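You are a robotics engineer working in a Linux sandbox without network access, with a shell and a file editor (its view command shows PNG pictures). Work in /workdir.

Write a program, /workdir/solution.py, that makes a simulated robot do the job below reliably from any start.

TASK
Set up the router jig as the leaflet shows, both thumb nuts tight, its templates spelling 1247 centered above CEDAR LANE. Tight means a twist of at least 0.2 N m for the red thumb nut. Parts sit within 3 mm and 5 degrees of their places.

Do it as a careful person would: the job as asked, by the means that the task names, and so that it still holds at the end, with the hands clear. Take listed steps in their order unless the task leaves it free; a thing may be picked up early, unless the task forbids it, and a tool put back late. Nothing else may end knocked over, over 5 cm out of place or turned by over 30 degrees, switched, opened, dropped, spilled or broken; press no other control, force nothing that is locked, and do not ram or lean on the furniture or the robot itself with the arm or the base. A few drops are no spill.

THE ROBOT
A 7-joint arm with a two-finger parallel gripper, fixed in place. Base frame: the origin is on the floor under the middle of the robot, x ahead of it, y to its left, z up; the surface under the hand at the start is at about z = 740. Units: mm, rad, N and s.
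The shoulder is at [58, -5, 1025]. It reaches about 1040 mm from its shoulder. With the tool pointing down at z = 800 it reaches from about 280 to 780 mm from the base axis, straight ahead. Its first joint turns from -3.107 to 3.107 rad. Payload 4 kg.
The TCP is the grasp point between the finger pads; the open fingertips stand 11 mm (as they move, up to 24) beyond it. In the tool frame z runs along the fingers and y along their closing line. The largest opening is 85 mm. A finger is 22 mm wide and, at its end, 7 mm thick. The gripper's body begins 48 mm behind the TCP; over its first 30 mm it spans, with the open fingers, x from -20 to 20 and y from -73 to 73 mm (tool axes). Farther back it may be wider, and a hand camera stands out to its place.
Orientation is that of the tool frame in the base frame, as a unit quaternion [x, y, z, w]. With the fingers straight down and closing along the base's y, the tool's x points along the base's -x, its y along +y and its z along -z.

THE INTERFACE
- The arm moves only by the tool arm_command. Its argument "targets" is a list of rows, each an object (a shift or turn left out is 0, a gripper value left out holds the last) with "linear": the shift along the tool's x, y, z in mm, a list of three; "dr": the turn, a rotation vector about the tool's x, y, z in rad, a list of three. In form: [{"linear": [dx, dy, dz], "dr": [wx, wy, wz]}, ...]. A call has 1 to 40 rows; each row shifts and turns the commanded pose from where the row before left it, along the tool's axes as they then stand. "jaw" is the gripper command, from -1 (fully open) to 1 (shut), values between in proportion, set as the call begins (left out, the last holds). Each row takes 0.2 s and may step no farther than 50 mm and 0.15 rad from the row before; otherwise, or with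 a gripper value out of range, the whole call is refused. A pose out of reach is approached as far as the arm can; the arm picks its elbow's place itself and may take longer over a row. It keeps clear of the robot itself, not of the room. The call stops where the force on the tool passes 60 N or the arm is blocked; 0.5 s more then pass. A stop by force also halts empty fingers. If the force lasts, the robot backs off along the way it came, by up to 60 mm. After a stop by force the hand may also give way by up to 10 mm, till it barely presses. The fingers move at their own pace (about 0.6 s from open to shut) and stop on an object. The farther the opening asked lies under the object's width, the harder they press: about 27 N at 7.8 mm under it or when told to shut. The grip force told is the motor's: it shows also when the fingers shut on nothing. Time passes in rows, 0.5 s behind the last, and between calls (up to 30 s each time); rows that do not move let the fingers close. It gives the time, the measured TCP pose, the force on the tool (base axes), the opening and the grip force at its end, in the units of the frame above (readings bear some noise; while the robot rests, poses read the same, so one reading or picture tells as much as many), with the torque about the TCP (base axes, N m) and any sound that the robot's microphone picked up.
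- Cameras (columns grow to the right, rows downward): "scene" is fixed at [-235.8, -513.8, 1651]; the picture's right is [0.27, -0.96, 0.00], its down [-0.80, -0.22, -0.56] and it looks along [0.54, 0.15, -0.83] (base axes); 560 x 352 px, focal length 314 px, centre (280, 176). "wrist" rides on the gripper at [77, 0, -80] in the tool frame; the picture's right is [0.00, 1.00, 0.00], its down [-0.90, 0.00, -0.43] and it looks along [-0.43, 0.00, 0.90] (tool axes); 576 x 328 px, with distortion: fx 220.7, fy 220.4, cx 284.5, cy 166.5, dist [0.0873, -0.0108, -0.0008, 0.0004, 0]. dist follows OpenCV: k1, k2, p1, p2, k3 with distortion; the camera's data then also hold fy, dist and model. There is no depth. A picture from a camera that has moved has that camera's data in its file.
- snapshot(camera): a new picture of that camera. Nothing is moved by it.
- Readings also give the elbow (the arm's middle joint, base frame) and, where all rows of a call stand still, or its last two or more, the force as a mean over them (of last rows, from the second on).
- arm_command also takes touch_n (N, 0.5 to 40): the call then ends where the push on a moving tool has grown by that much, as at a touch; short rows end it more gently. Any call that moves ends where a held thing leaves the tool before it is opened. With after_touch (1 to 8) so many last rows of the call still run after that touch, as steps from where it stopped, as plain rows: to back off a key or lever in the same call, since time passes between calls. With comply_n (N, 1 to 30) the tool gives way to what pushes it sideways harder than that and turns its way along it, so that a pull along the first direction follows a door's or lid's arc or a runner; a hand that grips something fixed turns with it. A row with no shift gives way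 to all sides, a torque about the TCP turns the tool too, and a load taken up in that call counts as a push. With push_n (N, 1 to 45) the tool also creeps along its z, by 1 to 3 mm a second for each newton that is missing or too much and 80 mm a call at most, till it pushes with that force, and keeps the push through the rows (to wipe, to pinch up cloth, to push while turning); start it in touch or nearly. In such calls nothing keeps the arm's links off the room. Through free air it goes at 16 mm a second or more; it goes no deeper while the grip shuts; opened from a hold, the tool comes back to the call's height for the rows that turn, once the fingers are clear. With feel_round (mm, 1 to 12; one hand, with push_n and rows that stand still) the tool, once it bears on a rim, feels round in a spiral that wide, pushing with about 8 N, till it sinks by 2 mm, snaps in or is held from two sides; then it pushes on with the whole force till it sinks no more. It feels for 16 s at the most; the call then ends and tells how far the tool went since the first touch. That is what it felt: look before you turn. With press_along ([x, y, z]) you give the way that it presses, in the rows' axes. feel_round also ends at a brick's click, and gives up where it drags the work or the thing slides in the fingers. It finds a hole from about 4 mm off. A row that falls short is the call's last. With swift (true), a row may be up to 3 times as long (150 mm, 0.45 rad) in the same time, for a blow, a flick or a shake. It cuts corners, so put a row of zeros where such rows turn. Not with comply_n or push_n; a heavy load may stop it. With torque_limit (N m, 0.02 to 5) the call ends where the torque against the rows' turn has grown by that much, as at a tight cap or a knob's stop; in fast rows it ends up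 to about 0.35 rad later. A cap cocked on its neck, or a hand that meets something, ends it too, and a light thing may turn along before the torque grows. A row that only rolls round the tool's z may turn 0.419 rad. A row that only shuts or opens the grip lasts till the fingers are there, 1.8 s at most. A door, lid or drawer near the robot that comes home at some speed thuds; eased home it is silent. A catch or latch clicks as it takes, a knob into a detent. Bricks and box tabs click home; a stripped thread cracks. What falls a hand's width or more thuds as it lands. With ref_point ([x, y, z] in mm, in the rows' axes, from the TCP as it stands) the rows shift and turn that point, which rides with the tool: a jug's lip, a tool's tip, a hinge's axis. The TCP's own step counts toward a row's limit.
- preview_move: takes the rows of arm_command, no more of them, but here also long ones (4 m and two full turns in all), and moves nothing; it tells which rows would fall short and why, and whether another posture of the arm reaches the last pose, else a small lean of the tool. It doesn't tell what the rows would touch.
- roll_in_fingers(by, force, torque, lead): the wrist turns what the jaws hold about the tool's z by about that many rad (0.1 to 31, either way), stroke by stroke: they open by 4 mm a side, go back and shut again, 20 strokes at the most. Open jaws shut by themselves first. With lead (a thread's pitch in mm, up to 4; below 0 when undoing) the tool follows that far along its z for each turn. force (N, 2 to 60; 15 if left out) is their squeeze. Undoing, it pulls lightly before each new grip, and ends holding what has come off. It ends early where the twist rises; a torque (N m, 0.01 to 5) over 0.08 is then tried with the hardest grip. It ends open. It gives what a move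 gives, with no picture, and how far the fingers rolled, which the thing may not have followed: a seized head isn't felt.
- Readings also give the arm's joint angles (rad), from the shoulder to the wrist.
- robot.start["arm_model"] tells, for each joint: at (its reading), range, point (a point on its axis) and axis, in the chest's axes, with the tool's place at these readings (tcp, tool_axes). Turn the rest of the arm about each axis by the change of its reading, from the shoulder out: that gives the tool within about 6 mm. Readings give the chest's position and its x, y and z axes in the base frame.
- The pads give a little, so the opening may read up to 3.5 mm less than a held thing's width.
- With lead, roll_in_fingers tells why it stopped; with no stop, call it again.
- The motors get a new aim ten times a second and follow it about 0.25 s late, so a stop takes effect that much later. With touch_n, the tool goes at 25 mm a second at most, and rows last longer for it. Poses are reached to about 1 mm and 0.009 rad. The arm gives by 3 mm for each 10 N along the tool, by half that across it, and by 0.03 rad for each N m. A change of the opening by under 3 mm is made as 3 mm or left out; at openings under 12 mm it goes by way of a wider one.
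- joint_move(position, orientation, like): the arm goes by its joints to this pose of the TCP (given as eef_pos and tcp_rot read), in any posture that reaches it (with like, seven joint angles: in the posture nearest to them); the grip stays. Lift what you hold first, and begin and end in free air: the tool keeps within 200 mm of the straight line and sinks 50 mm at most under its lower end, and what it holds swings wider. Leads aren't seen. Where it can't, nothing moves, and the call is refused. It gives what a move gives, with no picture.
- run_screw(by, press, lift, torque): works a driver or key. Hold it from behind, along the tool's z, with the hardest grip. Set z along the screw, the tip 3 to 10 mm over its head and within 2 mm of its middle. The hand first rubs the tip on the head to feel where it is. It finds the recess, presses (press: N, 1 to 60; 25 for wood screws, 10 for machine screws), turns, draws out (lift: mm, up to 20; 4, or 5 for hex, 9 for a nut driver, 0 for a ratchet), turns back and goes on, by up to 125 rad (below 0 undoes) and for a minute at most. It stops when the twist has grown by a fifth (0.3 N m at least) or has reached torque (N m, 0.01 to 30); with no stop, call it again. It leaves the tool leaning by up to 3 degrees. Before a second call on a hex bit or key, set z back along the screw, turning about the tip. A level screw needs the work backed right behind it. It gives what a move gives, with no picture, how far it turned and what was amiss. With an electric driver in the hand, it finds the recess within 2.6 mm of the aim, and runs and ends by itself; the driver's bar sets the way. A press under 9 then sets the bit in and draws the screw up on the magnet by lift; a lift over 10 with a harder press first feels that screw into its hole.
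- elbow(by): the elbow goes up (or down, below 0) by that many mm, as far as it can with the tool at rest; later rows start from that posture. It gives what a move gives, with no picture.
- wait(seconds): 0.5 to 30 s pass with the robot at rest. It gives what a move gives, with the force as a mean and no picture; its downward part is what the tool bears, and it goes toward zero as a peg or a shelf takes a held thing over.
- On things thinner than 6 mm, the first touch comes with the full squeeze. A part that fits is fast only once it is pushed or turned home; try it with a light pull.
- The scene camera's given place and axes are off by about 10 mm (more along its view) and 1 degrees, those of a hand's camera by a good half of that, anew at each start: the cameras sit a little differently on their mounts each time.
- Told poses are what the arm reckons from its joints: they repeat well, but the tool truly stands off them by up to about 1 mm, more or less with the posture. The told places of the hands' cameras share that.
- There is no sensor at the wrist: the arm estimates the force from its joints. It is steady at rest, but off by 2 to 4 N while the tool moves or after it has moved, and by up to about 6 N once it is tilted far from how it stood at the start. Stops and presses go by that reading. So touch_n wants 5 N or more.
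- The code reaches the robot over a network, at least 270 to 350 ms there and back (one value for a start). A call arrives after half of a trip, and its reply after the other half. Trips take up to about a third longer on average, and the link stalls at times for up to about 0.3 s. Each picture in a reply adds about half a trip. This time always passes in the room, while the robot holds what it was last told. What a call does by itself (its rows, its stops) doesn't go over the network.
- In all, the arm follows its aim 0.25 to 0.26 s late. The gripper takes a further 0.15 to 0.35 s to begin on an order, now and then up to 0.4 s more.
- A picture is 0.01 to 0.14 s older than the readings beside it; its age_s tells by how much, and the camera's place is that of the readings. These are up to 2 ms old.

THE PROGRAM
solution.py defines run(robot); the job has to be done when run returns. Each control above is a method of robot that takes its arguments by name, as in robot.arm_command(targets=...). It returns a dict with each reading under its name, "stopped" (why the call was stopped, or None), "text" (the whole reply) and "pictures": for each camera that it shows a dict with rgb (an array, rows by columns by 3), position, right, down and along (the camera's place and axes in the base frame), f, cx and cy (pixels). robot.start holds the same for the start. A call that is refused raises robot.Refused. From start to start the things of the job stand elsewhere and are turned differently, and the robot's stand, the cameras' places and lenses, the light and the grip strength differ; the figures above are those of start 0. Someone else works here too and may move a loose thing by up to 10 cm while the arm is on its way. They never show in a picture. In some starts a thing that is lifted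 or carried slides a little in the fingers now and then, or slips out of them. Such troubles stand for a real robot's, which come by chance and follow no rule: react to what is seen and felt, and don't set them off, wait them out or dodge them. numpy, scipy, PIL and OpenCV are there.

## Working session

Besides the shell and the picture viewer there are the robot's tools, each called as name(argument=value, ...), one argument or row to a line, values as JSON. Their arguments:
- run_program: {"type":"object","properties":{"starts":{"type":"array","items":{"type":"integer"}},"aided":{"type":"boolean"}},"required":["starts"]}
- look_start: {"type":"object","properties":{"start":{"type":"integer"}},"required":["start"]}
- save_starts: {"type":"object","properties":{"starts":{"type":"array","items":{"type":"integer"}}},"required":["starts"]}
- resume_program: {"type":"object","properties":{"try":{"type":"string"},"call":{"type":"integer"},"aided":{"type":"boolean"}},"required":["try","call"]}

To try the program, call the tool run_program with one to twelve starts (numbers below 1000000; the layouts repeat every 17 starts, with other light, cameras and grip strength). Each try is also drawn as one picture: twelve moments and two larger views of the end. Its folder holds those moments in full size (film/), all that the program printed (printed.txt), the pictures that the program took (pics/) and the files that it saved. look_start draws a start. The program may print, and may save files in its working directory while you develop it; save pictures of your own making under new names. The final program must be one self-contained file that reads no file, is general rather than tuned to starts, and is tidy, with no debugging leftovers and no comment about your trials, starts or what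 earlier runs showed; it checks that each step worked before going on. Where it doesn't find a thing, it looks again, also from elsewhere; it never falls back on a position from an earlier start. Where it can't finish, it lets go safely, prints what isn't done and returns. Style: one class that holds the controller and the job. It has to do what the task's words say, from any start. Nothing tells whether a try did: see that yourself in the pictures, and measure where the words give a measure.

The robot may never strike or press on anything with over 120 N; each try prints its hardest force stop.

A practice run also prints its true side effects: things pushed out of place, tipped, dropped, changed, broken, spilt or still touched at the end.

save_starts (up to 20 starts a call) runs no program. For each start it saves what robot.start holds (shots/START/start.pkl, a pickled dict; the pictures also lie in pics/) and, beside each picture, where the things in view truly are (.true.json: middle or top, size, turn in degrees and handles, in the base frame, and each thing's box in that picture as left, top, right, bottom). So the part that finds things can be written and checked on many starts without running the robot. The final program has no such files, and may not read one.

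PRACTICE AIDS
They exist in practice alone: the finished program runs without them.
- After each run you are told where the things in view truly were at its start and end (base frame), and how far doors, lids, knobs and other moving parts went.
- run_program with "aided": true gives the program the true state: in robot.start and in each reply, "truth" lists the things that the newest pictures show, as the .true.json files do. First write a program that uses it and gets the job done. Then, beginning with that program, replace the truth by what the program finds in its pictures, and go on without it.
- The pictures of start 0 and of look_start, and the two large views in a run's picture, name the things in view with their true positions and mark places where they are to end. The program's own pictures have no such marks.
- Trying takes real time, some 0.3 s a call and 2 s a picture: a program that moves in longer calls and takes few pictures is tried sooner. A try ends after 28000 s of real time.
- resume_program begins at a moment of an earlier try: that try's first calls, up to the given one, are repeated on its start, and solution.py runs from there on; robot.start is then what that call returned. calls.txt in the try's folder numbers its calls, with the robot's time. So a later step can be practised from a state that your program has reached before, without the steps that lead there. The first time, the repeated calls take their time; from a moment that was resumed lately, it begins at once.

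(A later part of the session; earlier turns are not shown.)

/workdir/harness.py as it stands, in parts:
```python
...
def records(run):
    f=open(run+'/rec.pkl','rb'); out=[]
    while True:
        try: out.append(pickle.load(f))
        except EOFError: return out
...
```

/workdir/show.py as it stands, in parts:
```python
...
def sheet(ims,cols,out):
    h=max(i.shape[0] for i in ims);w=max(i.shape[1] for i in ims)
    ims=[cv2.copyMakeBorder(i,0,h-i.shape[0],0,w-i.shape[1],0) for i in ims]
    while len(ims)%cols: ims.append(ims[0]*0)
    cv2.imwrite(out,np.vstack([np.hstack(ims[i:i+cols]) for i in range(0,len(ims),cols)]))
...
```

```bash
cd /workdir && cat src/d_move.py src/e_job.py src/z_run.py harness.py solution.py mk.sh
```

```text
    # -------------------------------------------------------------------------------------- moving

    def call(self, control, **arguments):
        """Use one of the robot's controls; gives why it stopped, if it did."""
        self.state = getattr(self.robot, control)(**arguments)
        return self.state["stopped"]

    def tool(self):
        return frame(self.state["eef_pos"], Rotation.from_quat(self.state["tcp_rot"]).as_matrix())

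    def bearing(self, pose):
        """The direction in which a pose lies from the arm's first joint, and its distance."""
        offset = (pose[:3, 3] - self.chest - self.arm["point"][0])[:2]
        return np.arctan2(offset[1], offset[0]), norm(offset)

    def chain(self, angles):
        """The tool's pose at these joint angles, and how each joint moves it."""
        moved, axes, points = frame(self.chest), [], []
        for axis, point, angle in zip(np.array(self.arm["axis"]), self.arm["point"], angles - self.arm["at"]):
            axes.append(moved[:3, :3] @ axis)
            points.append(carry(moved, point))
            moved = moved @ frame(point, axis * angle) @ frame(np.negative(point))
        tool = moved @ frame(self.arm["tcp"], squared_up(self.arm["tool_axes"]))
        return tool, np.c_[np.cross(axes, tool[:3, 3] - points), axes]

    def posture(self, pose):
        """The joint angles that reach a pose with the elbow up, and how far they stay from their limits."""
        bearing = self.bearing(pose)[0]
        angles = np.array([bearing, 0.6, 0, 1.5, 0, 1.0, wrap(yaw_of(pose) - bearing)])
        free, scale = [0, 1, 3, 4, 5, 6], np.array([1, 1, 1, 300, 300, 300.0])
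        for _ in range(25):
            tool, slopes = self.chain(angles)
            miss, slopes = np.r_[pose[:3, 3] - tool[:3, 3], turn_of(pose @ inverse(tool))] * scale, slopes[free] * scale
            if norm(miss) < 0.5:
                angles[6] = wrap(angles[6])
                low, high = np.transpose(self.arm["range"])
                return angles, min(*(angles - low), *(high - angles), angles[3] - 0.3)
            step = np.linalg.solve(slopes @ slopes.T + 25 * np.eye(6), slopes @ miss)
            angles[free] += step * min(1, 0.5 / np.abs(step).max())
        return angles, -1.0

    def near_leaflet(self, pose):
        x, y, z = carry(inverse(self.jig) @ pose, hand_points(WIDE_OPEN)).T
        return np.any((np.abs(x) < 260) & (y > 120 + 0.65 * (z + JIG_HEIGHT)))

    def within_reach(self, pose):
        return not self.near_leaflet(pose) and self.posture(pose)[1] > 0.06

    def follow(self, poses, **options):
        """Move the tool through the poses, a row each; gives why it stopped, if it did."""
        for first in range(0, len(poses), 40):
            rows = []
            for pose in poses[first:first + 40]:
                step = inverse(self.aim) @ pose
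                rows.append({"linear": step[:3, 3].tolist(), "dr": turn_of(step).tolist()})
                self.aim = frame(pose[:3, 3], squared_up(pose[:3, :3].T))
            stopped = self.call("arm_command", targets=rows, **options)
            if stopped:
                self.aim = self.tool()
                return stopped
        return None

    def move(self, poses, **options):
        """Follow poses through free air."""
        stopped = self.follow(poses, **options)
        if stopped:
            raise Failed(f"a move was stopped: {stopped}")

    def set_opening(self, opening):
        self.follow([self.aim], jaw=1 - 2 * opening / WIDE_OPEN)

    def raised(self, pose, opening):
        """The pose, lifted as far as the hand and what it holds need to pass over everything."""
        points = hand_points(round(opening))
        if self.held:
            points = np.vstack([points, corners_of(Record(kind=self.held.kind, pose=self.held.grip))])
        return nudged(pose, (0, 0, max(0.0, self.jig[2, 3] + CRUISE - carry(pose, points)[:, 2].min())))

    def travel(self, goal, opening=None):
        """Go up, across and down to the goal; empty fingers take the given opening once they are up."""
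        jaw = {} if opening is None else {"jaw": 1 - 2 * opening / WIDE_OPEN}
        narrowest = min(self.state["width"], opening or WIDE_OPEN)
        start, end = self.raised(self.aim, narrowest), self.raised(goal, narrowest)
        turns = self.posture(end)[0] - self.state["joint angles"]
        straight = gap(start, end) < 300 and np.abs(turns[[0, 2, 4, 6]]).max() < 0.45
        if not straight:
            way = [self.chain(self.state["joint angles"] + part * turns)[0] for part in np.linspace(0, 1, 12)]
            if any(self.near_leaflet(pose) for pose in way[1:-1]):
                self.travel(frame(carry(self.jig, (0, -80, way[6][2, 3] - self.jig[2, 3])), way[6][:3, :3]))
                return self.travel(goal, opening)
            heights = [pose[2, 3] - self.raised(nudged(pose, (0, 0, -1000)), narrowest)[2, 3] for pose in way]
            sag = (np.linspace(heights[0], heights[-1], 12) - heights).max()
            start, end = (self.raised(nudged(pose, (0, 0, -sag)), narrowest) for pose in (self.aim, goal))
            start, end = (nudged(pose, (0, 0, sag)) for pose in (start, end))
        if gap(start, self.aim) > 2:
            self.move(between(self.aim, start))
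        if straight:
            self.move(between(self.aim, end, 35) + [end] * int(gap(end, goal) > 2) + between(end, goal), **jaw)
        else:
            self.go_by_joints(end)
            if gap(end, goal) > 2 or abs(self.state["width"] - (opening or self.state["width"])) > 2:
                self.move(between(end, goal), **jaw)

    def go_by_joints(self, goal):
        stopped = self.call("joint_move", position=goal[:3, 3].tolist(), like=self.posture(goal)[0].tolist(),
                            orientation=Rotation.from_matrix(goal[:3, :3]).as_quat().tolist())
        self.aim = self.tool() if stopped else goal
        if stopped:
            raise Failed(f"a move was stopped: {stopped}")

    def settle(self, goal, arm, tolerance):
        """Bring the tool to the goal so that points at that arm from it are within tolerance, as seen from above.

        The robot ends each move a little off and ignores very short ones, so it goes aside and comes anew.
        """
        turn_errors, shift_errors = [], []
        for _ in range(15):
            if abs(turn_of(self.tool() @ inverse(goal))[2]) * arm < tolerance and norm(turn_of(self.tool() @ inverse(goal))) < 0.01:
                break
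            turn_errors.append(turn_of(self.tool() @ inverse(self.aim)))
            turned = nudged(goal, turn=-np.sum(turn_errors, 0) / (len(turn_errors) + 2))
            turned[:3, 3] = self.aim[:3, 3]
            aside = nudged(turned, turn=(0, 0, 0.025))
            self.move([aside, aside, turned])
        for _ in range(15):
            miss = self.tool()[:3, 3] - goal[:3, 3]
            if norm(miss[:2]) < tolerance and abs(miss[2]) < 1:
                break
            shift_errors.append(self.tool()[:3, 3] - self.aim[:3, 3])
            shifted = frame(goal[:3, 3] - np.sum(shift_errors, 0) / (len(shift_errors) + 2), self.aim[:3, :3])
            self.move([nudged(shifted, aside) for aside in ((4, 0, 2), (4, 0, 2), (0, 4, 2), (0, 4, 2), (0, 0, 0))])

    # ------------------------------------------------------------------------------------- looking

    def snapshot(self):
        reply = self.robot.snapshot(camera="wrist")
        return self.view_of(reply["pictures"]["wrist"], self.state["width"])

    def look(self, point, height, heading, lean=0.2, back=0.0):
        """A view from that height over a point, or from as near as the arm gets.

        The camera is on the hand's side toward heading and stands back along that line; lean lifts it.
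        """
        bearing, reach = self.bearing(frame(point))
        inward = np.sign(520 - reach) * np.array([np.cos(bearing), np.sin(bearing), 0])
        for shift, turn in product((0, 40, 80, 130, 200), (0, np.pi, np.pi / 2, -np.pi / 2)):
            turned = flat(yaw=heading + turn) @ FINGERS_DOWN @ frame(turn=(0, lean, 0))
            place = carry(flat(*point, heading + turn), (back, 0, height)) + shift * inward
            goal = frame(place - carry(turned, (self.mount @ self.mount_error)[:3, 3]), turned[:3, :3])
            goal = self.raised(goal, WIDE_OPEN)
            if self.within_reach(goal):
                self.travel(goal, WIDE_OPEN)
                return self.snapshot()
        raise Failed("a place to look from is out of reach")

    def look_over(self, x, y, z, height, heading, **options):
        """The same, for a point and heading in the jig's frame."""
        return self.look(carry(self.jig, (x, y, z)), height, yaw_of(self.jig) + heading, **options)

    def note(self, views, level):
        """Bring the list of loose parts up to date with the views, and give those that they show."""
        def plain(point):
            return any(self.in_sight(view, point + [(8, 8, 0), (8, -8, 0), (-8, 8, 0), (-8, -8, 0)]).all()
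                       and norm((point - self.eye(view)[:3, 3])[:2]) < 0.8 * (self.eye(view)[2, 3] - point[2])
                       for view in views)

        found = [part for part in self.find_parts(views, level)
                 if not any(self.alike(part, other, 8) for other in self.placed)]
        self.loose = found + [old for old in self.loose if not any(self.alike(old, part) for part in found)
                              and not all(plain(hole) for hole in holes_of(old))]
        return found

    def sweep(self, xs, y):
        """Wide views along the bench."""
        return [self.look_over(x, y, -20, FAR, np.pi * (x < 0)) for x in xs]

    def survey(self):
        """Find the jig, calibrate the hand camera over the templates, and list the loose parts."""
        match, self.jig = self.find_bed(self.view_of(self.robot.start["pictures"]["scene"]))
        overview = self.look_over(0, 0, 0, FAR + 40, np.pi / 2)
        match, self.jig = self.find_bed(overview)
        views, wide, ends = [], [], []
        for side in (-1, 1):
            out, x = np.pi * (side < 0), side * 365
            wide += [self.look_over(side * 200, -150, -20, FAR, out), self.look_over(x, -65, -20, FAR, out)]
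            views += [wide[-1], self.look_over(x, -65, -20, 230, np.pi / 2 - side * 0.6, lean=0.6, back=-40),
                      self.look_over(x, -65, -20, NEAR, np.pi / 2, lean=-0.1, back=50),
                      self.look_over(x, -65, -20, 190, out + np.pi, lean=0.4)]
            ends += [self.look_over(x, 0, 0, NEAR, out + np.pi) for x in (side * POST_X, -side * POST_X)]
        marks = self.calibrate(views)
        self.jig = self.fit("bed", self.find_bed(overview)[1], [overview], (12, 8, 5, 3, 2), LEVEL).pose
        self.refine_mount(marks + [Record(kind="bed", pose=self.jig, views=ends)], (5, 3, 2), (2, 1.5), (1.5,))
        fitted = self.fit("bed", self.jig, ends, spread=LEVEL)
        if fitted.score < 0.6:
            raise Failed("the bed is not where it seemed to be")
        self.jig = fitted.pose
        self.note(wide, self.table + 21)

    # ---------------------------------------------------------------------------- handling a part

    def close_views(self, part):
        """Near views of a part: one of a small part, one of each end of a rail."""
        if part.kind in RAILS:
            return [self.look(end, NEAR, yaw_of(self.jig) + np.pi * (carry(inverse(self.jig), end)[0] < 0))
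                    for end in holes_of(part)]
        heading = yaw_of(part.pose) + np.pi / 2 * (part.kind == "clamp bar")
        bearing = self.bearing(part.pose)[0]
        heading = bearing if part.kind == "thumb nut" else bearing + wrap(2 * (heading - bearing)) / 2
        return [self.look(part.pose[:3, 3], NEAR + 30 * (part.kind == "clamp bar"), heading)]

    def locate(self, kind, sign, target):
        """Find a loose part of that kind from close by, searching the bench if it is not where it was."""
        sweeps = [((-370, -200, 0, 200, 370), -100), ((450, 280, 100, -100, -280, -450), -30)]
        for _ in range(8):
            known = [part for part in self.loose if (part.kind, part.sign) == (kind, sign)]
            if known:
                old = min(known, key=lambda part: gap(part.pose, target))
                views = self.close_views(old)
                for part in self.note(views, old.pose[2, 3]):
                    if self.alike(part, old) and (part.kind, part.sign) == (kind, sign):
                        return part
                self.loose = [part for part in self.loose if part is not old]
            elif sweeps:
                self.note(self.sweep(*sweeps.pop(0)), self.table + 25)
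        raise Failed("it is nowhere to be seen")

    def room(self, points, others):
        """The least distance from the points to the table, the bed and the other parts."""
        least = points[:, 2].min() - self.table + 3
        for other in others + [Record(kind="bed", pose=self.jig)]:
            local, boxes = carry(inverse(other.pose), points), BOXES[other.kind]
            local = local[np.all((local > boxes[:, 0].min(0) - 6) & (local < boxes[:, 1].max(0) + 6), 1), None]
            if len(local):
                least = min(least, np.maximum(boxes[:, 0] - local, local - boxes[:, 1]).max(-1).min())
        return least

    def grips(self, part, across):
        """The ways to grip a part, or to grip it across, the best first."""
        width = SHAPES[part.kind].size[not across]
        turns = np.arange(12) * np.pi / 6 if part.kind == "thumb nut" else np.array([0, np.pi]) + across * np.pi / 2
        shifts = (0, 3, -3, 6, -6, 9, -9) if part.kind in TEMPLATES else (0, 20, -20) if part.kind == "clamp bar" else (0,)
        others = [other for other in self.loose + self.placed if other is not part and gap(other.pose, part.pose) < 350]
        floor, ways = corners_of(part)[:, 2].min() + 1.2, []
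        for turn, lean, shift, play in product(turns, (0, .2, -.2, .35, .5, .65), shifts, (4, 2)):
            hold = (flat(shift, 0, 11 * np.sin(abs(lean)) - GRIP_DEPTH, turn) @ FINGERS_DOWN
                    @ frame(turn=(0, lean, 0)) @ frame((0, 0, -fingertip(width))))
            fingers = np.vstack([skin(box, 99) for box in hand_boxes(width + 2 * play)[:2]])
            sunk = floor - carry(part.pose @ hold, fingers + (0, 0, fingertip(width) - fingertip(width + 2 * play)))[:, 2].min()
            hold = flat(z=max(0.0, sunk)) @ hold
            tool = part.pose @ hold
            room = self.room(carry(tool, hand_points(width + 2 * play)), others)
            outward = abs(carry(inverse(self.jig) @ tool, (100, 0, -90))[0])
            cost = (8 * abs(lean) + 0.2 * min(abs(shift), 10) + 0.7 * (4 - play) + max(0.0, sunk) + 3 * max(0.0, 2 - room)
                    + 0.3 * abs(wrap(yaw_of(tool) - self.bearing(tool)[0])) + 0.1 * max(0.0, outward - 500))
            ways.append(Record(hold=hold, width=width, opening=width + 2 * play, room=room, cost=cost))
        return sorted(ways, key=lambda way: way.cost)

    def plan(self, part, target, across=False):
        """Choose a grip that the arm reaches at both ends; a part that looks the same turned may be set turned."""
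        turns = (0,) if part.sign else np.arange(12) * np.pi / 6 if part.kind == "thumb nut" else (0, np.pi)
        for way in self.grips(part, across):
            tool = part.pose @ way.hold
            if self.within_reach(tool) and self.within_reach(self.raised(tool, way.width)):
                for end in sorted((target @ flat(yaw=turn) for turn in turns), key=lambda end: abs(
                        wrap(yaw_of(end @ way.hold) - self.bearing(end)[0])) + (part.kind in RAILS) * norm(turn_of(end @ inverse(part.pose)))):
                    if self.within_reach(end @ way.hold):
                        return Record(**vars(way), target=end)
        raise Failed("the arm does not reach it")

    def pick(self, part, way):
        """Grip the part after a last look from just above it, and lift it."""
        self.travel(part.pose @ flat(z=40) @ way.hold, way.opening)
        view = self.snapshot()
        pose = self.fit(part.kind, part.pose, part.views + [view], (6, 4, 2, 1.5), (20, 20, 10, .3, .3, .001 if part.kind == "thumb nut" else .5)).pose
        if self.fit(part.kind, pose, [view], (2,), (.1, .1, .1, .002, .002, .002)).score < 0.4:
            raise Failed("it has moved")
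        part.pose = pose
        grasp = pose @ way.hold
        above = pose @ flat(z=THICK + PIN_HEIGHT) @ way.hold
        self.move(between(self.aim, above, 15))
        if self.follow(between(self.aim, nudged(self.aim, grasp[:3, 3] - self.tool()[:3, 3]), 3), touch_n=TOUCH):
            short = gap(self.tool(), grasp)
            self.follow(between(self.aim, self.aim @ frame((0, 0, -2))))
            if short > 3:
                raise Failed("the fingers met something")
        self.set_opening(0)
        if not -4 < self.state["width"] - way.width < 1.5:
            self.set_opening(way.opening)
            raise Failed("the fingers did not close on it")
        grip = inverse(self.tool()) @ pose
        grip[1, 3] = 0
        self.held = Record(kind=part.kind, sign=part.sign, grip=grip, way=way, origin=pose)
        self.loose = [other for other in self.loose if other is not part]
        self.move(between(self.aim, nudged(self.aim, (0, 0, 15)), 5))

    def check_grip(self):
        """See how the held part lies in the fingers; gives its pose."""
        held = self.held
        if self.state["width"] < held.way.width - 4:
            raise Failed("it slipped out of the fingers")
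        view = self.snapshot()
        fitted = self.fit(held.kind, view.tool @ held.grip, [view], (8, 5, 3, 2, 1.5), (3, 1, 1, .02, .05, .001 if held.kind == "thumb nut" else .02))
        if fitted.score < 0.4:
            raise Failed("it is not seen in the fingers")
        held.grip = inverse(view.tool) @ fitted.pose
        return view

    def release(self):
        """Open the fingers and lift them off the part; gives the part."""
        held, self.held = self.held, None
        part = Record(kind=held.kind, sign=held.sign, pose=self.tool() @ held.grip)
        self.loose.append(part)
        self.set_opening(held.way.width + 7)
        self.move(between(self.aim, nudged(self.aim, (0, 0, 40)), 10))
        return part

    def line_up(self, target, entry, tolerance):
        """Hold the part just over the pegs that it is to go on, whose tops are entry above its underside."""
        over = target @ flat(z=entry + 5)
        self.travel(over @ inverse(self.held.grip))
        view = self.check_grip()
        if self.held.kind in RAILS:
            self.fit("bed", self.jig, [view], (3, 2), (.01, 5, .01, .0001, .0001, .05))
        goal = over @ inverse(self.held.grip)
        self.move(between(self.aim, goal, 10))
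        self.settle(goal, np.abs(SHAPES[self.held.kind].holes).max(), tolerance)

    def lower(self, depth, pace=2.5):
        return self.follow(between(self.aim, nudged(self.aim, (0, 0, -depth)), pace), touch_n=TOUCH)

    def set_on(self, kind, sign, target, entry):
        part = self.locate(kind, sign, target)
        way = self.plan(part, target)
        self.pick(part, way)
        self.line_up(way.target, entry, 0.3)
        self.lower(entry + 5.5)
        self.check_grip()
        part = self.release()
        self.fit(kind, part.pose, self.close_views(part))
        self.loose.remove(part)
        self.placed.append(part)

    def work(self):
        self.survey()
        self.set_on("wide rail", None, self.jig @ flat(0, 0, THICK), STUD_TOP)
        for y in (POST_Y, -POST_Y):
            self.set_on("narrow rail", None, self.jig @ flat(0, y, THICK), DOWEL_TOP)
        for x in (-POST_X, POST_X):
            self.set_on("clamp bar", None, self.jig @ flat(x, 0, 2 * THICK, np.pi / 2), STUD_TOP - THICK)


def run(robot):
    RouterJigJob(robot).work()
"""dev only: logging / recording / checkpoints round the job"""
import pickle,time,os,traceback,copy,gzip
import numpy as np
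import job
from job import *
np.set_printoptions(precision=2,suppress=True,linewidth=200)
def ps(p): return '(%.2f %.2f %.2f y%.2f t%.2f)'%(*p[:3,3],np.degrees(yaw_of(p)),np.degrees(tilt_of(p)))
class Rec:
    def __init__(s,robot,log,record=True):
        s.robot=robot; s.start=robot.start; s.Refused=robot.Refused; s.n=0; s.log=log; s.f=open('rec.pkl','wb') if record else None
        if s.f: pickle.dump(('start',{},robot.start),s.f)
    def __getattr__(s,name):
        def f(**k):
            r=getattr(s.robot,name)(**k); s.n+=1
            if s.f: pickle.dump((name,k,r),s.f); s.f.flush()
            o={a:b for a,b in k.items() if a not in('targets','like','orientation','position')}
            if name=='snapshot': s.log('  #%d snap'%s.n)
            else:
                s.log('  #%d %.0fs %s%s %s -> %s F%s T%s w%.1f q3 %.2f q7 %.2f %s'%(s.n,r['time_s'],name,'[%d]'%len(k['targets']) if 'targets' in k else '',{a:(round(b,2) if isinstance(b,float) else b) for a,b in o.items()} or '',r['eef_pos'],r['contact_force'],r['torque'],r['width'],r['joint angles'][2],r['joint angles'][6],
                  {a:b for a,b in r.items() if a not in KNOWN and b is not None} or ''))
                if name not in('arm_command','joint_move') or r['stopped']: s.log('     TEXT',' | '.join(l for l in r['text'].split('\n') if l.split(':')[0] not in KNOWN))
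            return r
        return f
KNOWN={"joints allow a turn about the tool's z of",'text','time_s','eef_pos','tcp_rot','contact_force','torque','width','finger_force','joint angles','elbow','chest position','chest axes','pictures','truth'}
class Replay:
    class Refused(Exception): pass
    class End(BaseException): pass
    def __init__(s,run):
        s.f=open(run+'/rec.pkl','rb'); s.start=pickle.load(s.f)[2]
    def __getattr__(s,name):
        def f(**k):
            try: n,kk,r=pickle.load(s.f)
            except EOFError: raise Replay.End('eof')
            if n!=name: raise Replay.End('diverged %s %s'%(n,name))
            return r
        return f
def records(run):
    f=open(run+'/rec.pkl','rb'); out=[]
    while True:
        try: out.append(pickle.load(f))
        except EOFError: return out
def short(x):
    if isinstance(x,np.ndarray) and x.shape==(4,4): return ps(x)
    if isinstance(x,Record):
        d=vars(x)
        if 'image' in d: return 'view'
        return '<'+' '.join('%s'%short(d[k]) if k in('kind','sign','pose') else '%s=%s'%(k,short(d[k])) for k in ('kind','sign','pose','score','shares','swell','hold','opening','room','cost','target') if d.get(k) is not None)+'>'
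    if isinstance(x,(list,tuple)): return '['+', '.join(short(y) for y in x)+']'
    if isinstance(x,(float,np.floating)): return '%.2f'%x
    return str(x)
class Dev(RouterJigJob):
    depth=0; quiet=0
    def __init__(s,robot,record=True,out='log.txt'):
        s.out=open(out,'w'); s.t0=time.time(); super().__init__(Rec(robot,s.log,record))
    def log(s,*a): print(' '*s.depth+' '.join(map(str,a)),file=s.out,flush=True)
    def checkpoint(s,tag):
        d={k:v for k,v in vars(s).items() if k not in('robot','out','t0','state','marks','depth')}
        strip=lambda L:[Record(**{k:v for k,v in vars(p).items() if k!='views'}) for p in L]
        d['loose']=strip(s.loose); d['placed']=strip(s.placed)
        pickle.dump(d,open('ck_%d.pkl'%s.robot.n,'wb')); s.log('CHECKPOINT',s.robot.n,tag,'real %.0fs'%(time.time()-s.t0),'cpu %.0fs'%time.process_time())
    @classmethod
    def resume(cls,robot,run,n):
        s=cls.__new__(cls); s.out=open('log.txt','w'); s.t0=time.time(); vars(s).update(pickle.load(open('/workdir/runs/%s/ck_%d.pkl'%(run,n),'rb')))
        s.robot=Rec(robot,s.log); s.robot.n=n; s.state=robot.start; return s
def trace(name,args=True,quiet=False,ck=False,extra=None):
    if not hasattr(RouterJigJob,name): return
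    def f(s,*a,**k):
        if ck and s.held is None: s.checkpoint(name+' '+short(a[:2]))
        show=not s.quiet
        if show and name!='fit': s.log('>',name,short(a) if args else '')
        s.depth+=1; s.quiet+=quiet
        try: r=getattr(RouterJigJob,name)(s,*a,**k)
        except Failed as e:
            s.log('FAILED in',name,':',e); raise
        finally: s.depth-=1; s.quiet-=quiet
        if show and (r is not None or extra): s.log('<',name,a[0] if name=='fit' else '',short(r) if r is not None else '',extra(s) if extra else '')
        return r
    setattr(Dev,name,f)
mnt=lambda s:'mount %s %s table %.2f'%(s.mount_error[:3,3],np.degrees(turn_of(s.mount_error)),s.table)
for n in ('survey','measure_jig','set_on','screw_on','measure_rails','install','check_all'): trace(n,ck=True)
for n in ('locate','plan','pick','release','line_up','lower','fit','find_bed','set_aside','insert','seated','put_down','recover','tighten','verify','search','wiggle','turn_over'): trace(n)
trace('check_grip',extra=lambda s:'grip %s %s'%(s.held.grip[:3,3],np.degrees(turn_of(FINGERS_DOWN@s.held.grip))))
trace('settle',extra=lambda s:ps(s.tool()))
trace('note',args=False,quiet=True); trace('calibrate',args=False,quiet=True,extra=mnt); trace('refine_mount',args=False,quiet=True,extra=mnt)
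import sys; sys.path.insert(0,'/workdir')
from harness import *
def run(robot):
    j=Dev(robot)
    try: j.work()
    except Exception: traceback.print_exc(file=j.out); traceback.print_exc()
    j.checkpoint('end')
cd /workdir; cat src/*.py > job.py
```

```bash
cd /workdir && ls runs runs/012_start1 runs/012_start1/film; ls shots | head -50; ls shots/6 shots/6/pics; cat show.py; cat tl.py
```

```text
runs:
002_start1
003_start1
004_start1
005_start1
006_start1
007_start1
008_start1
010_start1
011_start1
011_start6
012_start1

runs/012_start1:
calls.txt
ck_0.pkl
ck_106.pkl
ck_137.pkl
ck_190.pkl
ck_214.pkl
ck_36.pkl
ck_68.pkl
film
film.png
log.txt
pics
printed.txt
rec.pkl
solution.py

runs/012_start1/film:
00_0s.png
01_34s.png
02_56s.png
03_83s.png
04_122s.png
05_153s.png
06_190s.png
07_242s.png
08_292s.png
09_374s.png
10_446s.png
11_544s.png
0
1
10
11
12
13
14
15
16
17
18
19
2
20
21
22
23
24
25
26
27
28
29
3
30
31
32
33
34
35
36
4
5
6
7
8
9
shots/6:
pics
start.pkl

shots/6/pics:
000_scene.json
000_scene.png
000_scene.true.json
000_wrist.json
000_wrist.png
000_wrist.true.json
import pickle,cv2,numpy as np,sys
def sheet(ims,cols,out):
    h=max(i.shape[0] for i in ims);w=max(i.shape[1] for i in ims)
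    ims=[cv2.copyMakeBorder(i,0,h-i.shape[0],0,w-i.shape[1],0) for i in ims]
    while len(ims)%cols: ims.append(ims[0]*0)
    cv2.imwrite(out,np.vstack([np.hstack(ims[i:i+cols]) for i in range(0,len(ims),cols)]))
if __name__=='__main__':
    S=pickle.load(open(sys.argv[1]+'/shots.pkl','rb')); sc=float(sys.argv[2]); cols=int(sys.argv[3])
    ims=[]
    for i in map(int,sys.argv[4:]):
        im=cv2.resize(S[i]['rgb'][:,:,::-1],None,fx=sc,fy=sc,interpolation=cv2.INTER_CUBIC); cv2.putText(im,str(i)+' '+str(S[i].get('tag','')),(5,22),0,0.7,(0,255,255),2); ims.append(im)
    sheet(ims,cols,'v/a.png')
from job import *
import job,pickle,json,time
from show import sheet
def load1(run='runs/005_start1'):
    st=pickle.load(open('shots/1/start.pkl','rb')); j=RouterJigJob(Record(start=st))
    x=pickle.load(open('cal1.pkl','rb'))[2]; j.mount_error=frame(x[3:6],x[:3]); j.calibrated=True
    S=pickle.load(open(run+'/shots.pkl','rb'))
    return j,[j.view_of(p,p['last']['width']) for p in S]
def ps(p): return '(%.1f %.1f %.1f y%.1f t%.1f)'%(*p[:3,3],np.degrees(yaw_of(p)),np.degrees(tilt_of(p)))
```

look_start(
  start=6,
)

```text
time_s: 0.0
eef_pos: [104.6, -447.5, 1009.6]
tcp_rot: [0.0, 1.0, 0.0, 0.0]
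contact_force: [0.0, 0.0, 0.0]
torque: [0.0, 0.0, 0.0]
width: 85.3
finger_force: 0.0
joint angles: [-1.475, 0.368, -0.002, 1.52, 0.0, 1.253, -1.667]
elbow: [68.9, -151.0, 1417.1]
chest position: [0.1, -0.0, 1024.8]
chest axes: [[1.0, 0.0, 0.0], [0.0, 1.0, 0.0], [0.0, 0.0, 1.0]]
pictures: runs/013_start6/pics/000_scene.png, runs/013_start6/pics/000_wrist.png
```

View /workdir/runs/013_start6/pics/000_scene.png

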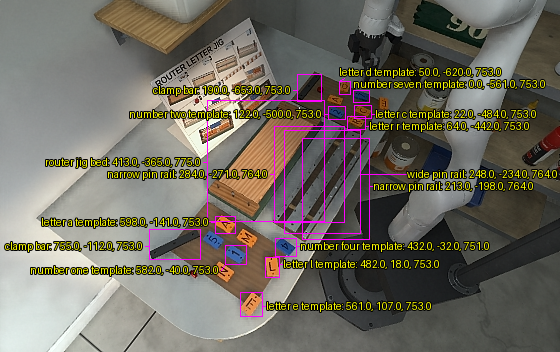

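```bash
cd /workdir && python3 -c "
import json
for s in (6,):
    for c in ('scene','wrist'):
        d=json.load(open(f'shots/{s}/pics/000_{c}.true.json'))
        for t in (d if isinstance(d,list) else d.get('things',d)): print(c,t)
"; cat runs/011_start6/printed.txt | tail -5; ls runs/011_start6 runs/011_start6/pics | head -80
```

```text
scene {'name': 'router jig bed', 'centre': [413.0, -365.0, 775.0], 'size': [460.0, 190.0, 71.0], 'yaw': -135.0, 'tilt': 0, 'foot_top_z': [740.0, 811.0], 'box': [207, 100, 324, 221]}
scene {'name': 'narrow pin rail', 'centre': [213.0, -198.0, 764.0], 'size': [440.0, 14.0, 17.0], 'yaw': -136.0, 'tilt': 0, 'foot_top_z': [756.0, 773.0], 'box': [302, 138, 369, 239]}
scene {'name': 'wide pin rail', 'centre': [248.0, -234.0, 764.0], 'size': [440.0, 43.0, 17.0], 'yaw': -136.0, 'tilt': 0, 'foot_top_z': [756.0, 773.0], 'box': [284, 130, 360, 233]}
scene {'name': 'narrow pin rail', 'centre': [284.0, -271.0, 764.0], 'size': [440.0, 14.0, 17.0], 'yaw': -136.0, 'tilt': 0, 'foot_top_z': [756.0, 773.0], 'box': [274, 126, 344, 222]}
scene {'name': 'clamp bar', 'centre': [755.0, -112.0, 753.0], 'size': [24.0, 150.0, 10.0], 'yaw': -74.0, 'tilt': 0, 'foot_top_z': [748.0, 758.0], 'box': [149, 229, 200, 259]}
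scene {'name': 'clamp bar', 'centre': [190.0, -653.0, 753.0], 'size': [24.0, 150.0, 10.0], 'yaw': 135.0, 'tilt': 0, 'foot_top_z': [748.0, 758.0], 'box': [297, 74, 321, 101]}
scene {'name': 'number one template', 'centre': [582.0, -40.0, 753.0], 'size': [34.0, 54.0, 10.0], 'yaw': -135.0, 'tilt': 0, 'foot_top_z': [748.0, 758.0], 'box': [225, 245, 246, 264]}
scene {'name': 'number two template', 'centre': [122.0, -500.0, 753.0], 'size': [34.0, 54.0, 10.0], 'yaw': -135.0, 'tilt': 0, 'foot_top_z': [748.0, 758.0], 'box': [328, 106, 345, 119]}
scene {'name': 'number four template', 'centre': [432.0, -32.0, 751.0], 'size': [34.0, 54.0, 10.0], 'yaw': 40.0, 'tilt': 20, 'foot_top_z': [740.0, 763.0], 'box': [275, 238, 296, 256]}
scene {'name': 'number seven template', 'centre': [0.0, -561.0, 753.0], 'size': [34.0, 54.0, 10.0], 'yaw': -126.0, 'tilt': 0, 'foot_top_z': [748.0, 758.0], 'box': [353, 90, 369, 102]}
scene {'name': 'letter c template', 'centre': [22.0, -484.0, 753.0], 'size': [34.0, 54.0, 10.0], 'yaw': -135.0, 'tilt': 0, 'foot_top_z': [748.0, 758.0], 'box': [354, 105, 371, 118]}
scene {'name': 'letter e template', 'centre': [561.0, 107.0, 753.0], 'size': [34.0, 54.0, 10.0], 'yaw': 131.0, 'tilt': 0, 'foot_top_z': [748.0, 758.0], 'box': [240, 292, 262, 316]}
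scene {'name': 'letter d template', 'centre': [50.0, -620.0, 753.0], 'size': [34.0, 54.0, 10.0], 'yaw': 148.0, 'tilt': 0, 'foot_top_z': [748.0, 758.0], 'box': [339, 81, 350, 94]}
scene {'name': 'letter a template', 'centre': [598.0, -141.0, 753.0], 'size': [34.0, 54.0, 10.0], 'yaw': -135.0, 'tilt': 0, 'foot_top_z': [748.0, 758.0], 'box': [215, 216, 235, 233]}
scene {'name': 'letter r template', 'centre': [64.0, -442.0, 753.0], 'size': [34.0, 54.0, 10.0], 'yaw': -135.0, 'tilt': 0, 'foot_top_z': [748.0, 758.0], 'box': [347, 116, 365, 129]}
scene {'name': 'letter l template', 'centre': [482.0, 18.0, 753.0], 'size': [34.0, 54.0, 10.0], 'yaw': 175.0, 'tilt': 0, 'foot_top_z': [748.0, 758.0], 'box': [265, 257, 279, 277]}
wrist {'name': 'router jig bed', 'centre': [413.0, -365.0, 775.0], 'size': [460.0, 190.0, 71.0], 'yaw': -135.0, 'tilt': 0, 'foot_top_z': [740.0, 811.0], 'box': [201, 162, 394, 336]}
wrist {'name': 'narrow pin rail', 'centre': [213.0, -198.0, 764.0], 'size': [440.0, 14.0, 17.0], 'yaw': -136.0, 'tilt': 0, 'foot_top_z': [756.0, 773.0], 'box': [346, 75, 497, 260]}
wrist {'name': 'wide pin rail', 'centre': [248.0, -234.0, 764.0], 'size': [440.0, 43.0, 17.0], 'yaw': -136.0, 'tilt': 0, 'foot_top_z': [756.0, 773.0], 'box': [311, 96, 478, 276]}
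wrist {'name': 'narrow pin rail', 'centre': [284.0, -271.0, 764.0], 'size': [440.0, 14.0, 17.0], 'yaw': -136.0, 'tilt': 0, 'foot_top_z': [756.0, 773.0], 'box': [293, 128, 445, 282]}
wrist {'name': 'clamp bar', 'centre': [755.0, -112.0, 753.0], 'size': [24.0, 150.0, 10.0], 'yaw': -74.0, 'tilt': 0, 'foot_top_z': [748.0, 758.0]}
wrist {'name': 'clamp bar', 'centre': [190.0, -653.0, 753.0], 'size': [24.0, 150.0, 10.0], 'yaw': 135.0, 'tilt': 0, 'foot_top_z': [748.0, 758.0], 'box': [107, 129, 201, 201]}
wrist {'name': 'number one template', 'centre': [582.0, -40.0, 753.0], 'size': [34.0, 54.0, 10.0], 'yaw': -135.0, 'tilt': 0, 'foot_top_z': [748.0, 758.0]}
wrist {'name': 'number two template', 'centre': [122.0, -500.0, 753.0], 'size': [34.0, 54.0, 10.0], 'yaw': -135.0, 'tilt': 0, 'foot_top_z': [748.0, 758.0], 'box': [228, 109, 267, 148]}
wrist {'name': 'number four template', 'centre': [432.0, -32.0, 751.0], 'size': [34.0, 54.0, 10.0], 'yaw': 40.0, 'tilt': 20, 'foot_top_z': [740.0, 763.0], 'box': [462, 259, 505, 289]}
wrist {'name': 'number seven template', 'centre': [0.0, -561.0, 753.0], 'size': [34.0, 54.0, 10.0], 'yaw': -126.0, 'tilt': 0, 'foot_top_z': [748.0, 758.0], 'box': [169, 2, 217, 63]}
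wrist {'name': 'letter c template', 'centre': [22.0, -484.0, 753.0], 'size': [34.0, 54.0, 10.0], 'yaw': -135.0, 'tilt': 0, 'foot_top_z': [748.0, 758.0], 'box': [231, 28, 277, 81]}
wrist {'name': 'letter e template', 'centre': [561.0, 107.0, 753.0], 'size': [34.0, 54.0, 10.0], 'yaw': 131.0, 'tilt': 0, 'foot_top_z': [748.0, 758.0], 'box': [527, 307, 544, 325]}
wrist {'name': 'letter d template', 'centre': [50.0, -620.0, 753.0], 'size': [34.0, 54.0, 10.0], 'yaw': 148.0, 'tilt': 0, 'foot_top_z': [748.0, 758.0], 'box': [130, 52, 182, 99]}
wrist {'name': 'letter a template', 'centre': [598.0, -141.0, 753.0], 'size': [34.0, 54.0, 10.0], 'yaw': -135.0, 'tilt': 0, 'foot_top_z': [748.0, 758.0]}
wrist {'name': 'letter r template', 'centre': [64.0, -442.0, 753.0], 'size': [34.0, 54.0, 10.0], 'yaw': -135.0, 'tilt': 0, 'foot_top_z': [748.0, 758.0], 'box': [265, 67, 307, 112]}
wrist {'name': 'letter l template', 'centre': [482.0, 18.0, 753.0], 'size': [34.0, 54.0, 10.0], 'yaw': 175.0, 'tilt': 0, 'foot_top_z': [748.0, 758.0], 'box': [481, 283, 520, 301]}
    ~~~~~~~~~~~^^^^^^^^^^^^^^^^^
  File "/workdir/job.py", line 704, in travel
    self.move(between(self.aim, end, 35) + [end] * (gap(end, goal) > 2) + between(end, goal), **jaw)
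                                           ~~~~~~^~~~~~~~~~~~~~~~~~~~~~
TypeError: can't multiply sequence by non-int of type 'numpy.bool'
runs/011_start6:
calls.txt
ck_0.pkl
ck_4.pkl
film
film.png
log.txt
pics
printed.txt
rec.pkl
solution.py

runs/011_start6/pics:
000_scene.json
000_scene.png
000_wrist.json
000_wrist.png
003_wrist.json
003_wrist.png
006_wrist.json
006_wrist.png
```

```bash
cd /workdir && grep -n "fit bed\|check_grip\|settle\|CHECKPOINT\|fit wide\|fit narrow\|fit clamp" runs/012_start1/log.txt | grep -v "> " | cut -c1-220 | tail -62
```

```text
1:CHECKPOINT 0 survey [] real 0s cpu 0s
53:CHECKPOINT 36 set_on [wide rail, None] real 98s cpu 12s
84:  < check_grip  view grip [ 0.06  0.77 14.34] [  -1.32    1.35 -179.62]
93:  < settle   (482.00 78.20 840.80 y89.68 t1.27)
101: < check_grip  view grip [ 0.09  0.5  14.37] [  -2.72    1.21 -179.77]
112:CHECKPOINT 68 set_on [narrow rail, None] real 228s cpu 14s
144:  < check_grip  view grip [-0.91  0.23 15.74] [  -0.45    1.08 -179.9 ]
158:  < settle   (542.40 79.10 828.90 y90.00 t0.67)
164: < check_grip  view grip [-0.95  0.35 15.74] [  -0.17    1.69 -179.84]
175:CHECKPOINT 106 set_on [narrow rail, None] real 368s cpu 15s
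205:  < check_grip  view grip [ 1.38  0.26 19.77] [-0.03 20.04  0.09]
213:  < settle   (423.00 86.30 831.20 y-90.13 t20.11)
221: < check_grip  view grip [ 1.2   0.39 20.01] [ 0.59 19.88  0.05]
233:CHECKPOINT 137 set_on [clamp bar, None] real 486s cpu 15s
299:  < check_grip  view grip [-1.67  0.16 17.19] [  19.66   -0.19 -178.66]
305:  < settle   (488.10 283.20 843.20 y-0.12 t12.40)
311: < check_grip  view grip [-2.    0.27 17.76] [  18.91   -0.44 -178.83]
320:CHECKPOINT 190 set_on [clamp bar, None] real 690s cpu 20s
373:CHECKPOINT 214 end real 777s cpu 24s
```

```bash
cd /workdir && sed -n '/CHECKPOINT 137/,/CHECKPOINT 190/p' runs/012_start1/log.txt | cut -c1-190 | grep "#" | tail -42
```

```text
    #149 snap
    #150 386s joint_move  -> [374.9, 192.8, 841.8] F[0.3, -0.4, 2.0] T[0.02, -0.04, -0.02] w85.3 q3 0.01 q7 -0.89 
    #151 snap
    #152 393s joint_move  -> [491.8, -294.5, 844.3] F[0.9, 0.7, 0.2] T[-0.14, 0.2, -0.11] w85.3 q3 -0.03 q7 0.76 
    #153 snap
    #154 400s joint_move  -> [444.4, -316.9, 916.5] F[-0.2, 0.3, 0.4] T[-0.15, -0.07, -0.09] w85.3 q3 0.05 q7 -1.08 
    #155 snap
    #156 403s arm_command[6] {'jaw': -1.0} -> [444.1, -146.8, 916.6] F[-0.2, -0.5, 0.6] T[0.0, -0.22, 0.02] w85.3 q3 0.02 q7 -1.50 
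    #157 snap
    #158 406s arm_command[7] {'jaw': -1.0} -> [443.9, 33.2, 916.8] F[0.6, -1.1, -0.3] T[0.04, -0.21, -0.03] w85.3 q3 -0.07 q7 -1.98 
    #159 snap
    #160 418s joint_move  -> [461.6, 123.5, 916.9] F[0.8, 0.0, 0.6] T[-0.16, 0.1, -0.07] w85.3 q3 -0.05 q7 1.56 
    #161 snap
    #162 420s arm_command[7] {'jaw': -1.0} -> [461.3, 304.0, 916.4] F[-0.3, 0.4, 1.0] T[-0.28, -0.15, -0.11] w85.3 q3 -0.05 q7 1.14 
    #163 snap
    #164 423s arm_command[6] {'jaw': -1.0} -> [461.3, 473.2, 916.1] F[-0.5, 0.7, 0.5] T[-0.15, -0.11, -0.18] w85.3 q3 -0.04 q7 0.83 
    #165 snap
    #166 432s joint_move  -> [500.4, 531.0, 843.3] F[0.7, 0.4, 0.7] T[-0.14, 0.2, -0.21] w85.3 q3 0.02 q7 -0.95 
    #167 snap
    #168 434s arm_command[1]  -> [500.1, 530.7, 853.0] F[-0.7, 0.2, 1.1] T[-0.09, -0.05, -0.26] w85.3 q3 0.02 q7 -0.95 
    #169 439s joint_move  -> [547.1, 542.5, 855.8] F[0.4, -0.3, 1.2] T[-0.21, 0.18, -0.19] w85.3 q3 0.04 q7 -2.33 
    #170 441s arm_command[3] {'jaw': 0.25} -> [547.0, 542.8, 812.6] F[-0.4, 1.4, 1.4] T[-0.24, -0.05, -0.15] w32.3 q3 0.04 q7 -2.33 
    #171 snap
    #172 443s arm_command[2]  -> [553.9, 541.5, 791.7] F[0.1, 0.9, 1.4] T[-0.27, 0.0, -0.12] w32.3 q3 0.00 q7 -2.30 
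    #173 445s arm_command[6] {'touch_n': 6.0} -> [553.3, 538.9, 773.9] F[0.4, -0.5, 2.4] T[0.02, 0.06, -0.04] w32.3 q3 0.00 q7 -2.30 
    #174 446s arm_command[1] {'jaw': 1.0} -> [553.2, 539.0, 774.6] F[0.1, -0.4, 2.4] T[-0.01, 0.01, -0.03] w23.9 q3 0.00 q7 -2.30 {'mean force': [0.27, -0.47, 2.36]}
    #175 448s arm_command[4]  -> [553.6, 539.2, 789.0] F[-0.5, 0.1, -0.5] T[-0.08, -0.04, -0.2] w23.9 q3 0.00 q7 -2.30 
    #176 450s arm_command[4]  -> [553.2, 539.2, 864.0] F[-0.3, 0.0, 0.1] T[-0.15, -0.06, -0.17] w23.9 q3 0.01 q7 -2.31 
    #177 456s joint_move  -> [487.9, 283.2, 855.6] F[0.3, 0.2, 0.2] T[-0.09, 0.01, 0.02] w23.9 q3 -0.02 q7 -0.49 
    #178 457s arm_command[1]  -> [487.7, 282.6, 843.9] F[-0.5, 0.9, -0.1] T[-0.25, -0.17, 0.16] w23.9 q3 -0.02 q7 -0.48 
     #179 snap
    #180 459s arm_command[1]  -> [488.8, 283.8, 842.8] F[-0.1, -0.4, 0.3] T[-0.19, -0.12, 0.0] w23.9 q3 -0.02 q7 -0.48 
     #181 461s arm_command[5]  -> [487.5, 283.2, 843.3] F[-1.0, 0.0, -0.2] T[-0.05, -0.24, 0.04] w23.9 q3 -0.02 q7 -0.48 
     #182 463s arm_command[5]  -> [487.5, 283.2, 842.9] F[-0.7, 0.6, 1.1] T[-0.18, -0.2, -0.02] w23.9 q3 -0.02 q7 -0.48 
     #183 464s arm_command[5]  -> [488.1, 283.2, 843.2] F[0.5, 1.0, 0.5] T[-0.22, 0.04, 0.05] w23.9 q3 -0.02 q7 -0.48 
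    #184 468s arm_command[12] {'touch_n': 6.0} -> [488.5, 283.8, 816.8] F[-1.0, -1.2, 3.2] T[-0.13, -0.36, 0.1] w23.9 q3 -0.02 q7 -0.47 
    #185 snap
    #186 470s arm_command[1] {'jaw': 0.27} -> [487.8, 283.1, 814.8] F[0.2, -0.4, -0.4] T[-0.23, -0.15, 0.01] w31.2 q3 -0.02 q7 -0.47 {'mean force': [-0.14, -0.48, 0.57]}
    #187 472s arm_command[5]  -> [488.2, 283.7, 854.6] F[-0.6, -1.3, 0.0] T[0.0, -0.19, -0.27] w31.2 q3 -0.02 q7 -0.48 
   #188 478s joint_move  -> [492.3, 229.0, 887.3] F[-1.4, 0.2, 1.6] T[-0.25, -0.24, -0.15] w31.2 q3 -0.04 q7 1.34 
   #189 480s arm_command[1] {'jaw': -1.0} -> [492.1, 228.8, 887.8] F[-0.8, 0.8, 0.1] T[-0.31, -0.23, -0.18] w85.3 q3 -0.04 q7 1.34 {'mean force': [-0.9, 0.54, 0.46]}
   #190 snap
```

```bash
cd /workdir && grep -n "< fit" runs/012_start1/log.txt | cut -c1-200
```

```text
47: < fit bed <(482.96 78.56 778.47 y-89.80 t0.05) score=0.99 shares=[0.99 0.   0.55] swell=[ 0.18  0.   -0.19]> 
50: < fit bed <(482.85 78.24 778.64 y-89.97 t0.01) score=1.00 shares=[1.   0.   0.52] swell=[ 0.2  0.  -0.7]> 
72:  < fit wide rail <(309.50 82.89 766.63 y-89.67 t1.75) score=0.98 shares=[0.98 0.94 0.53] swell=[-0.2  -0.11  0.15]> 
73:  < fit wide rail <(309.63 82.87 766.62 y-89.61 t1.75) score=1.00 shares=[1.   0.   0.49] swell=[-0.15  0.    0.17]> 
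83:   < fit wide rail <(483.63 78.39 826.29 y-89.73 t1.42) score=0.82 shares=[0.82 0.   0.41] swell=[-0.34  0.    0.38]> 
85:  < fit bed <(483.26 78.24 778.64 y-89.96 t0.01) score=1.00 shares=[1. 0. 0.] swell=[0.38 0.   0.  ]> 
100:  < fit wide rail <(482.86 78.77 790.15 y-89.99 t0.90) score=0.96 shares=[0.96 0.   0.36] swell=[-0.25  0.    0.29]> 
111: < fit wide rail <(482.89 78.88 789.60 y-90.07 t0.39) score=0.99 shares=[0.99 0.81 0.55] swell=[-0.35 -0.78  0.16]> 
132:  < fit narrow rail <(360.51 83.24 767.31 y-89.68 t1.04) score=0.99 shares=[0.99 0.94 0.81] swell=[-0.11  0.04  0.4 ]> 
133:  < fit narrow rail <(360.58 83.21 767.28 y-89.61 t1.04) score=1.00 shares=[1.   0.   0.77] swell=[-0.12  0.    0.5 ]> 
143:   < fit narrow rail <(543.62 78.07 812.18 y-90.18 t0.58) score=0.79 shares=[0.79 0.   0.63] swell=[-0.27  0.    0.65]> 
145:  < fit bed <(483.56 78.24 778.64 y-89.92 t0.01) score=1.00 shares=[1. 0. 0.] swell=[0.14 0.   0.  ]> 
163:  < fit narrow rail <(543.13 78.56 790.06 y-89.88 t0.44) score=1.00 shares=[1.   0.   0.64] swell=[-0.3   0.    0.63]> 
174: < fit narrow rail <(542.99 78.85 790.10 y-90.02 t0.20) score=0.99 shares=[0.99 1.   0.81] swell=[-0.22 -0.56  0.43]> 
193:  < fit narrow rail <(258.48 82.67 767.45 y-89.65 t0.19) score=1.00 shares=[1.   1.   0.64] swell=[-0.13 -0.04  0.33]> 
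194:  < fit narrow rail <(258.48 82.76 767.46 y-89.61 t0.21) score=1.00 shares=[1.   0.   0.78] swell=[-0.12  0.    0.34]> 
204:   < fit narrow rail <(422.55 78.25 813.10 y-90.08 t0.47) score=0.91 shares=[0.91 0.   0.54] swell=[-0.17  0.   -0.  ]> 
206:  < fit bed <(483.67 78.24 778.64 y-89.98 t0.01) score=0.96 shares=[0.96 0.   0.  ] swell=[1. 0. 0.]> 
220:  < fit narrow rail <(422.81 78.04 789.69 y-89.88 t0.78) score=0.92 shares=[0.92 0.   0.67] swell=[-0.21  0.    0.17]> 
232: < fit narrow rail <(422.98 78.31 790.49 y-89.99 t0.47) score=0.99 shares=[0.99 0.84 0.83] swell=[-0.19 -0.48  0.42]> 
286:  < fit clamp bar <(553.68 542.40 757.07 y92.83 t5.60) score=0.72 shares=[0.72 0.93 0.  ] swell=[ 0.05 -0.07  0.  ]> 
287:  < fit clamp bar <(553.68 542.41 757.10 y92.83 t5.57) score=0.70 shares=[0.7  0.92 0.  ] swell=[-0.   -0.02  0.  ]> 
298:   < fit clamp bar <(482.73 282.69 827.47 y-179.89 t1.03) score=0.72 shares=[0.72 0.97 0.  ] swell=[-0.31 -0.3   0.  ]> 
310:  < fit clamp bar <(482.81 283.71 799.88 y-179.92 t0.26) score=0.50 shares=[0.5  0.84 0.  ] swell=[ 0.01 -0.66  0.  ]> 
319: < fit clamp bar <(483.36 283.77 798.00 y-179.92 t1.35) score=0.76 shares=[0.76 0.85 0.  ] swell=[ 0.08 -0.83  0.  ]> 
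```

```bash
cd /workdir && python3 - <<'E'
from harness import *
from show import sheet
R=records('runs/012_start1')
idx=[i for i,r in enumerate(R) if r[0]=='snapshot']
print(idx)
ims=[]
for i in (45,52,63,83,171,179,185,190):
    i=min(idx,key=lambda k:abs(k-i))
    im=cv2.resize(np.array(R[i][2]['pictures']['wrist']['rgb'])[:,:,::-1],None,fx=1.3,fy=1.3,interpolation=cv2.INTER_CUBIC); cv2.putText(im,str(i),(5,22),0,0.7,(0,255,255),2); ims.append(im)
sheet(ims,2,'v/a.png')
E
```

```text
[2, 4, 6, 8, 11, 15, 17, 19, 21, 23, 25, 28, 32, 34, 36, 38, 42, 46, 53, 61, 66, 68, 71, 75, 79, 86, 99, 104, 106, 109, 111, 115, 122, 129, 135, 137, 139, 141, 143, 145, 147, 149, 151, 153, 155, 157, 159, 161, 163, 165, 167, 171, 179, 185, 190, 192, 194, 196, 198, 200, 202, 204, 206, 208, 210, 212, 214]
```

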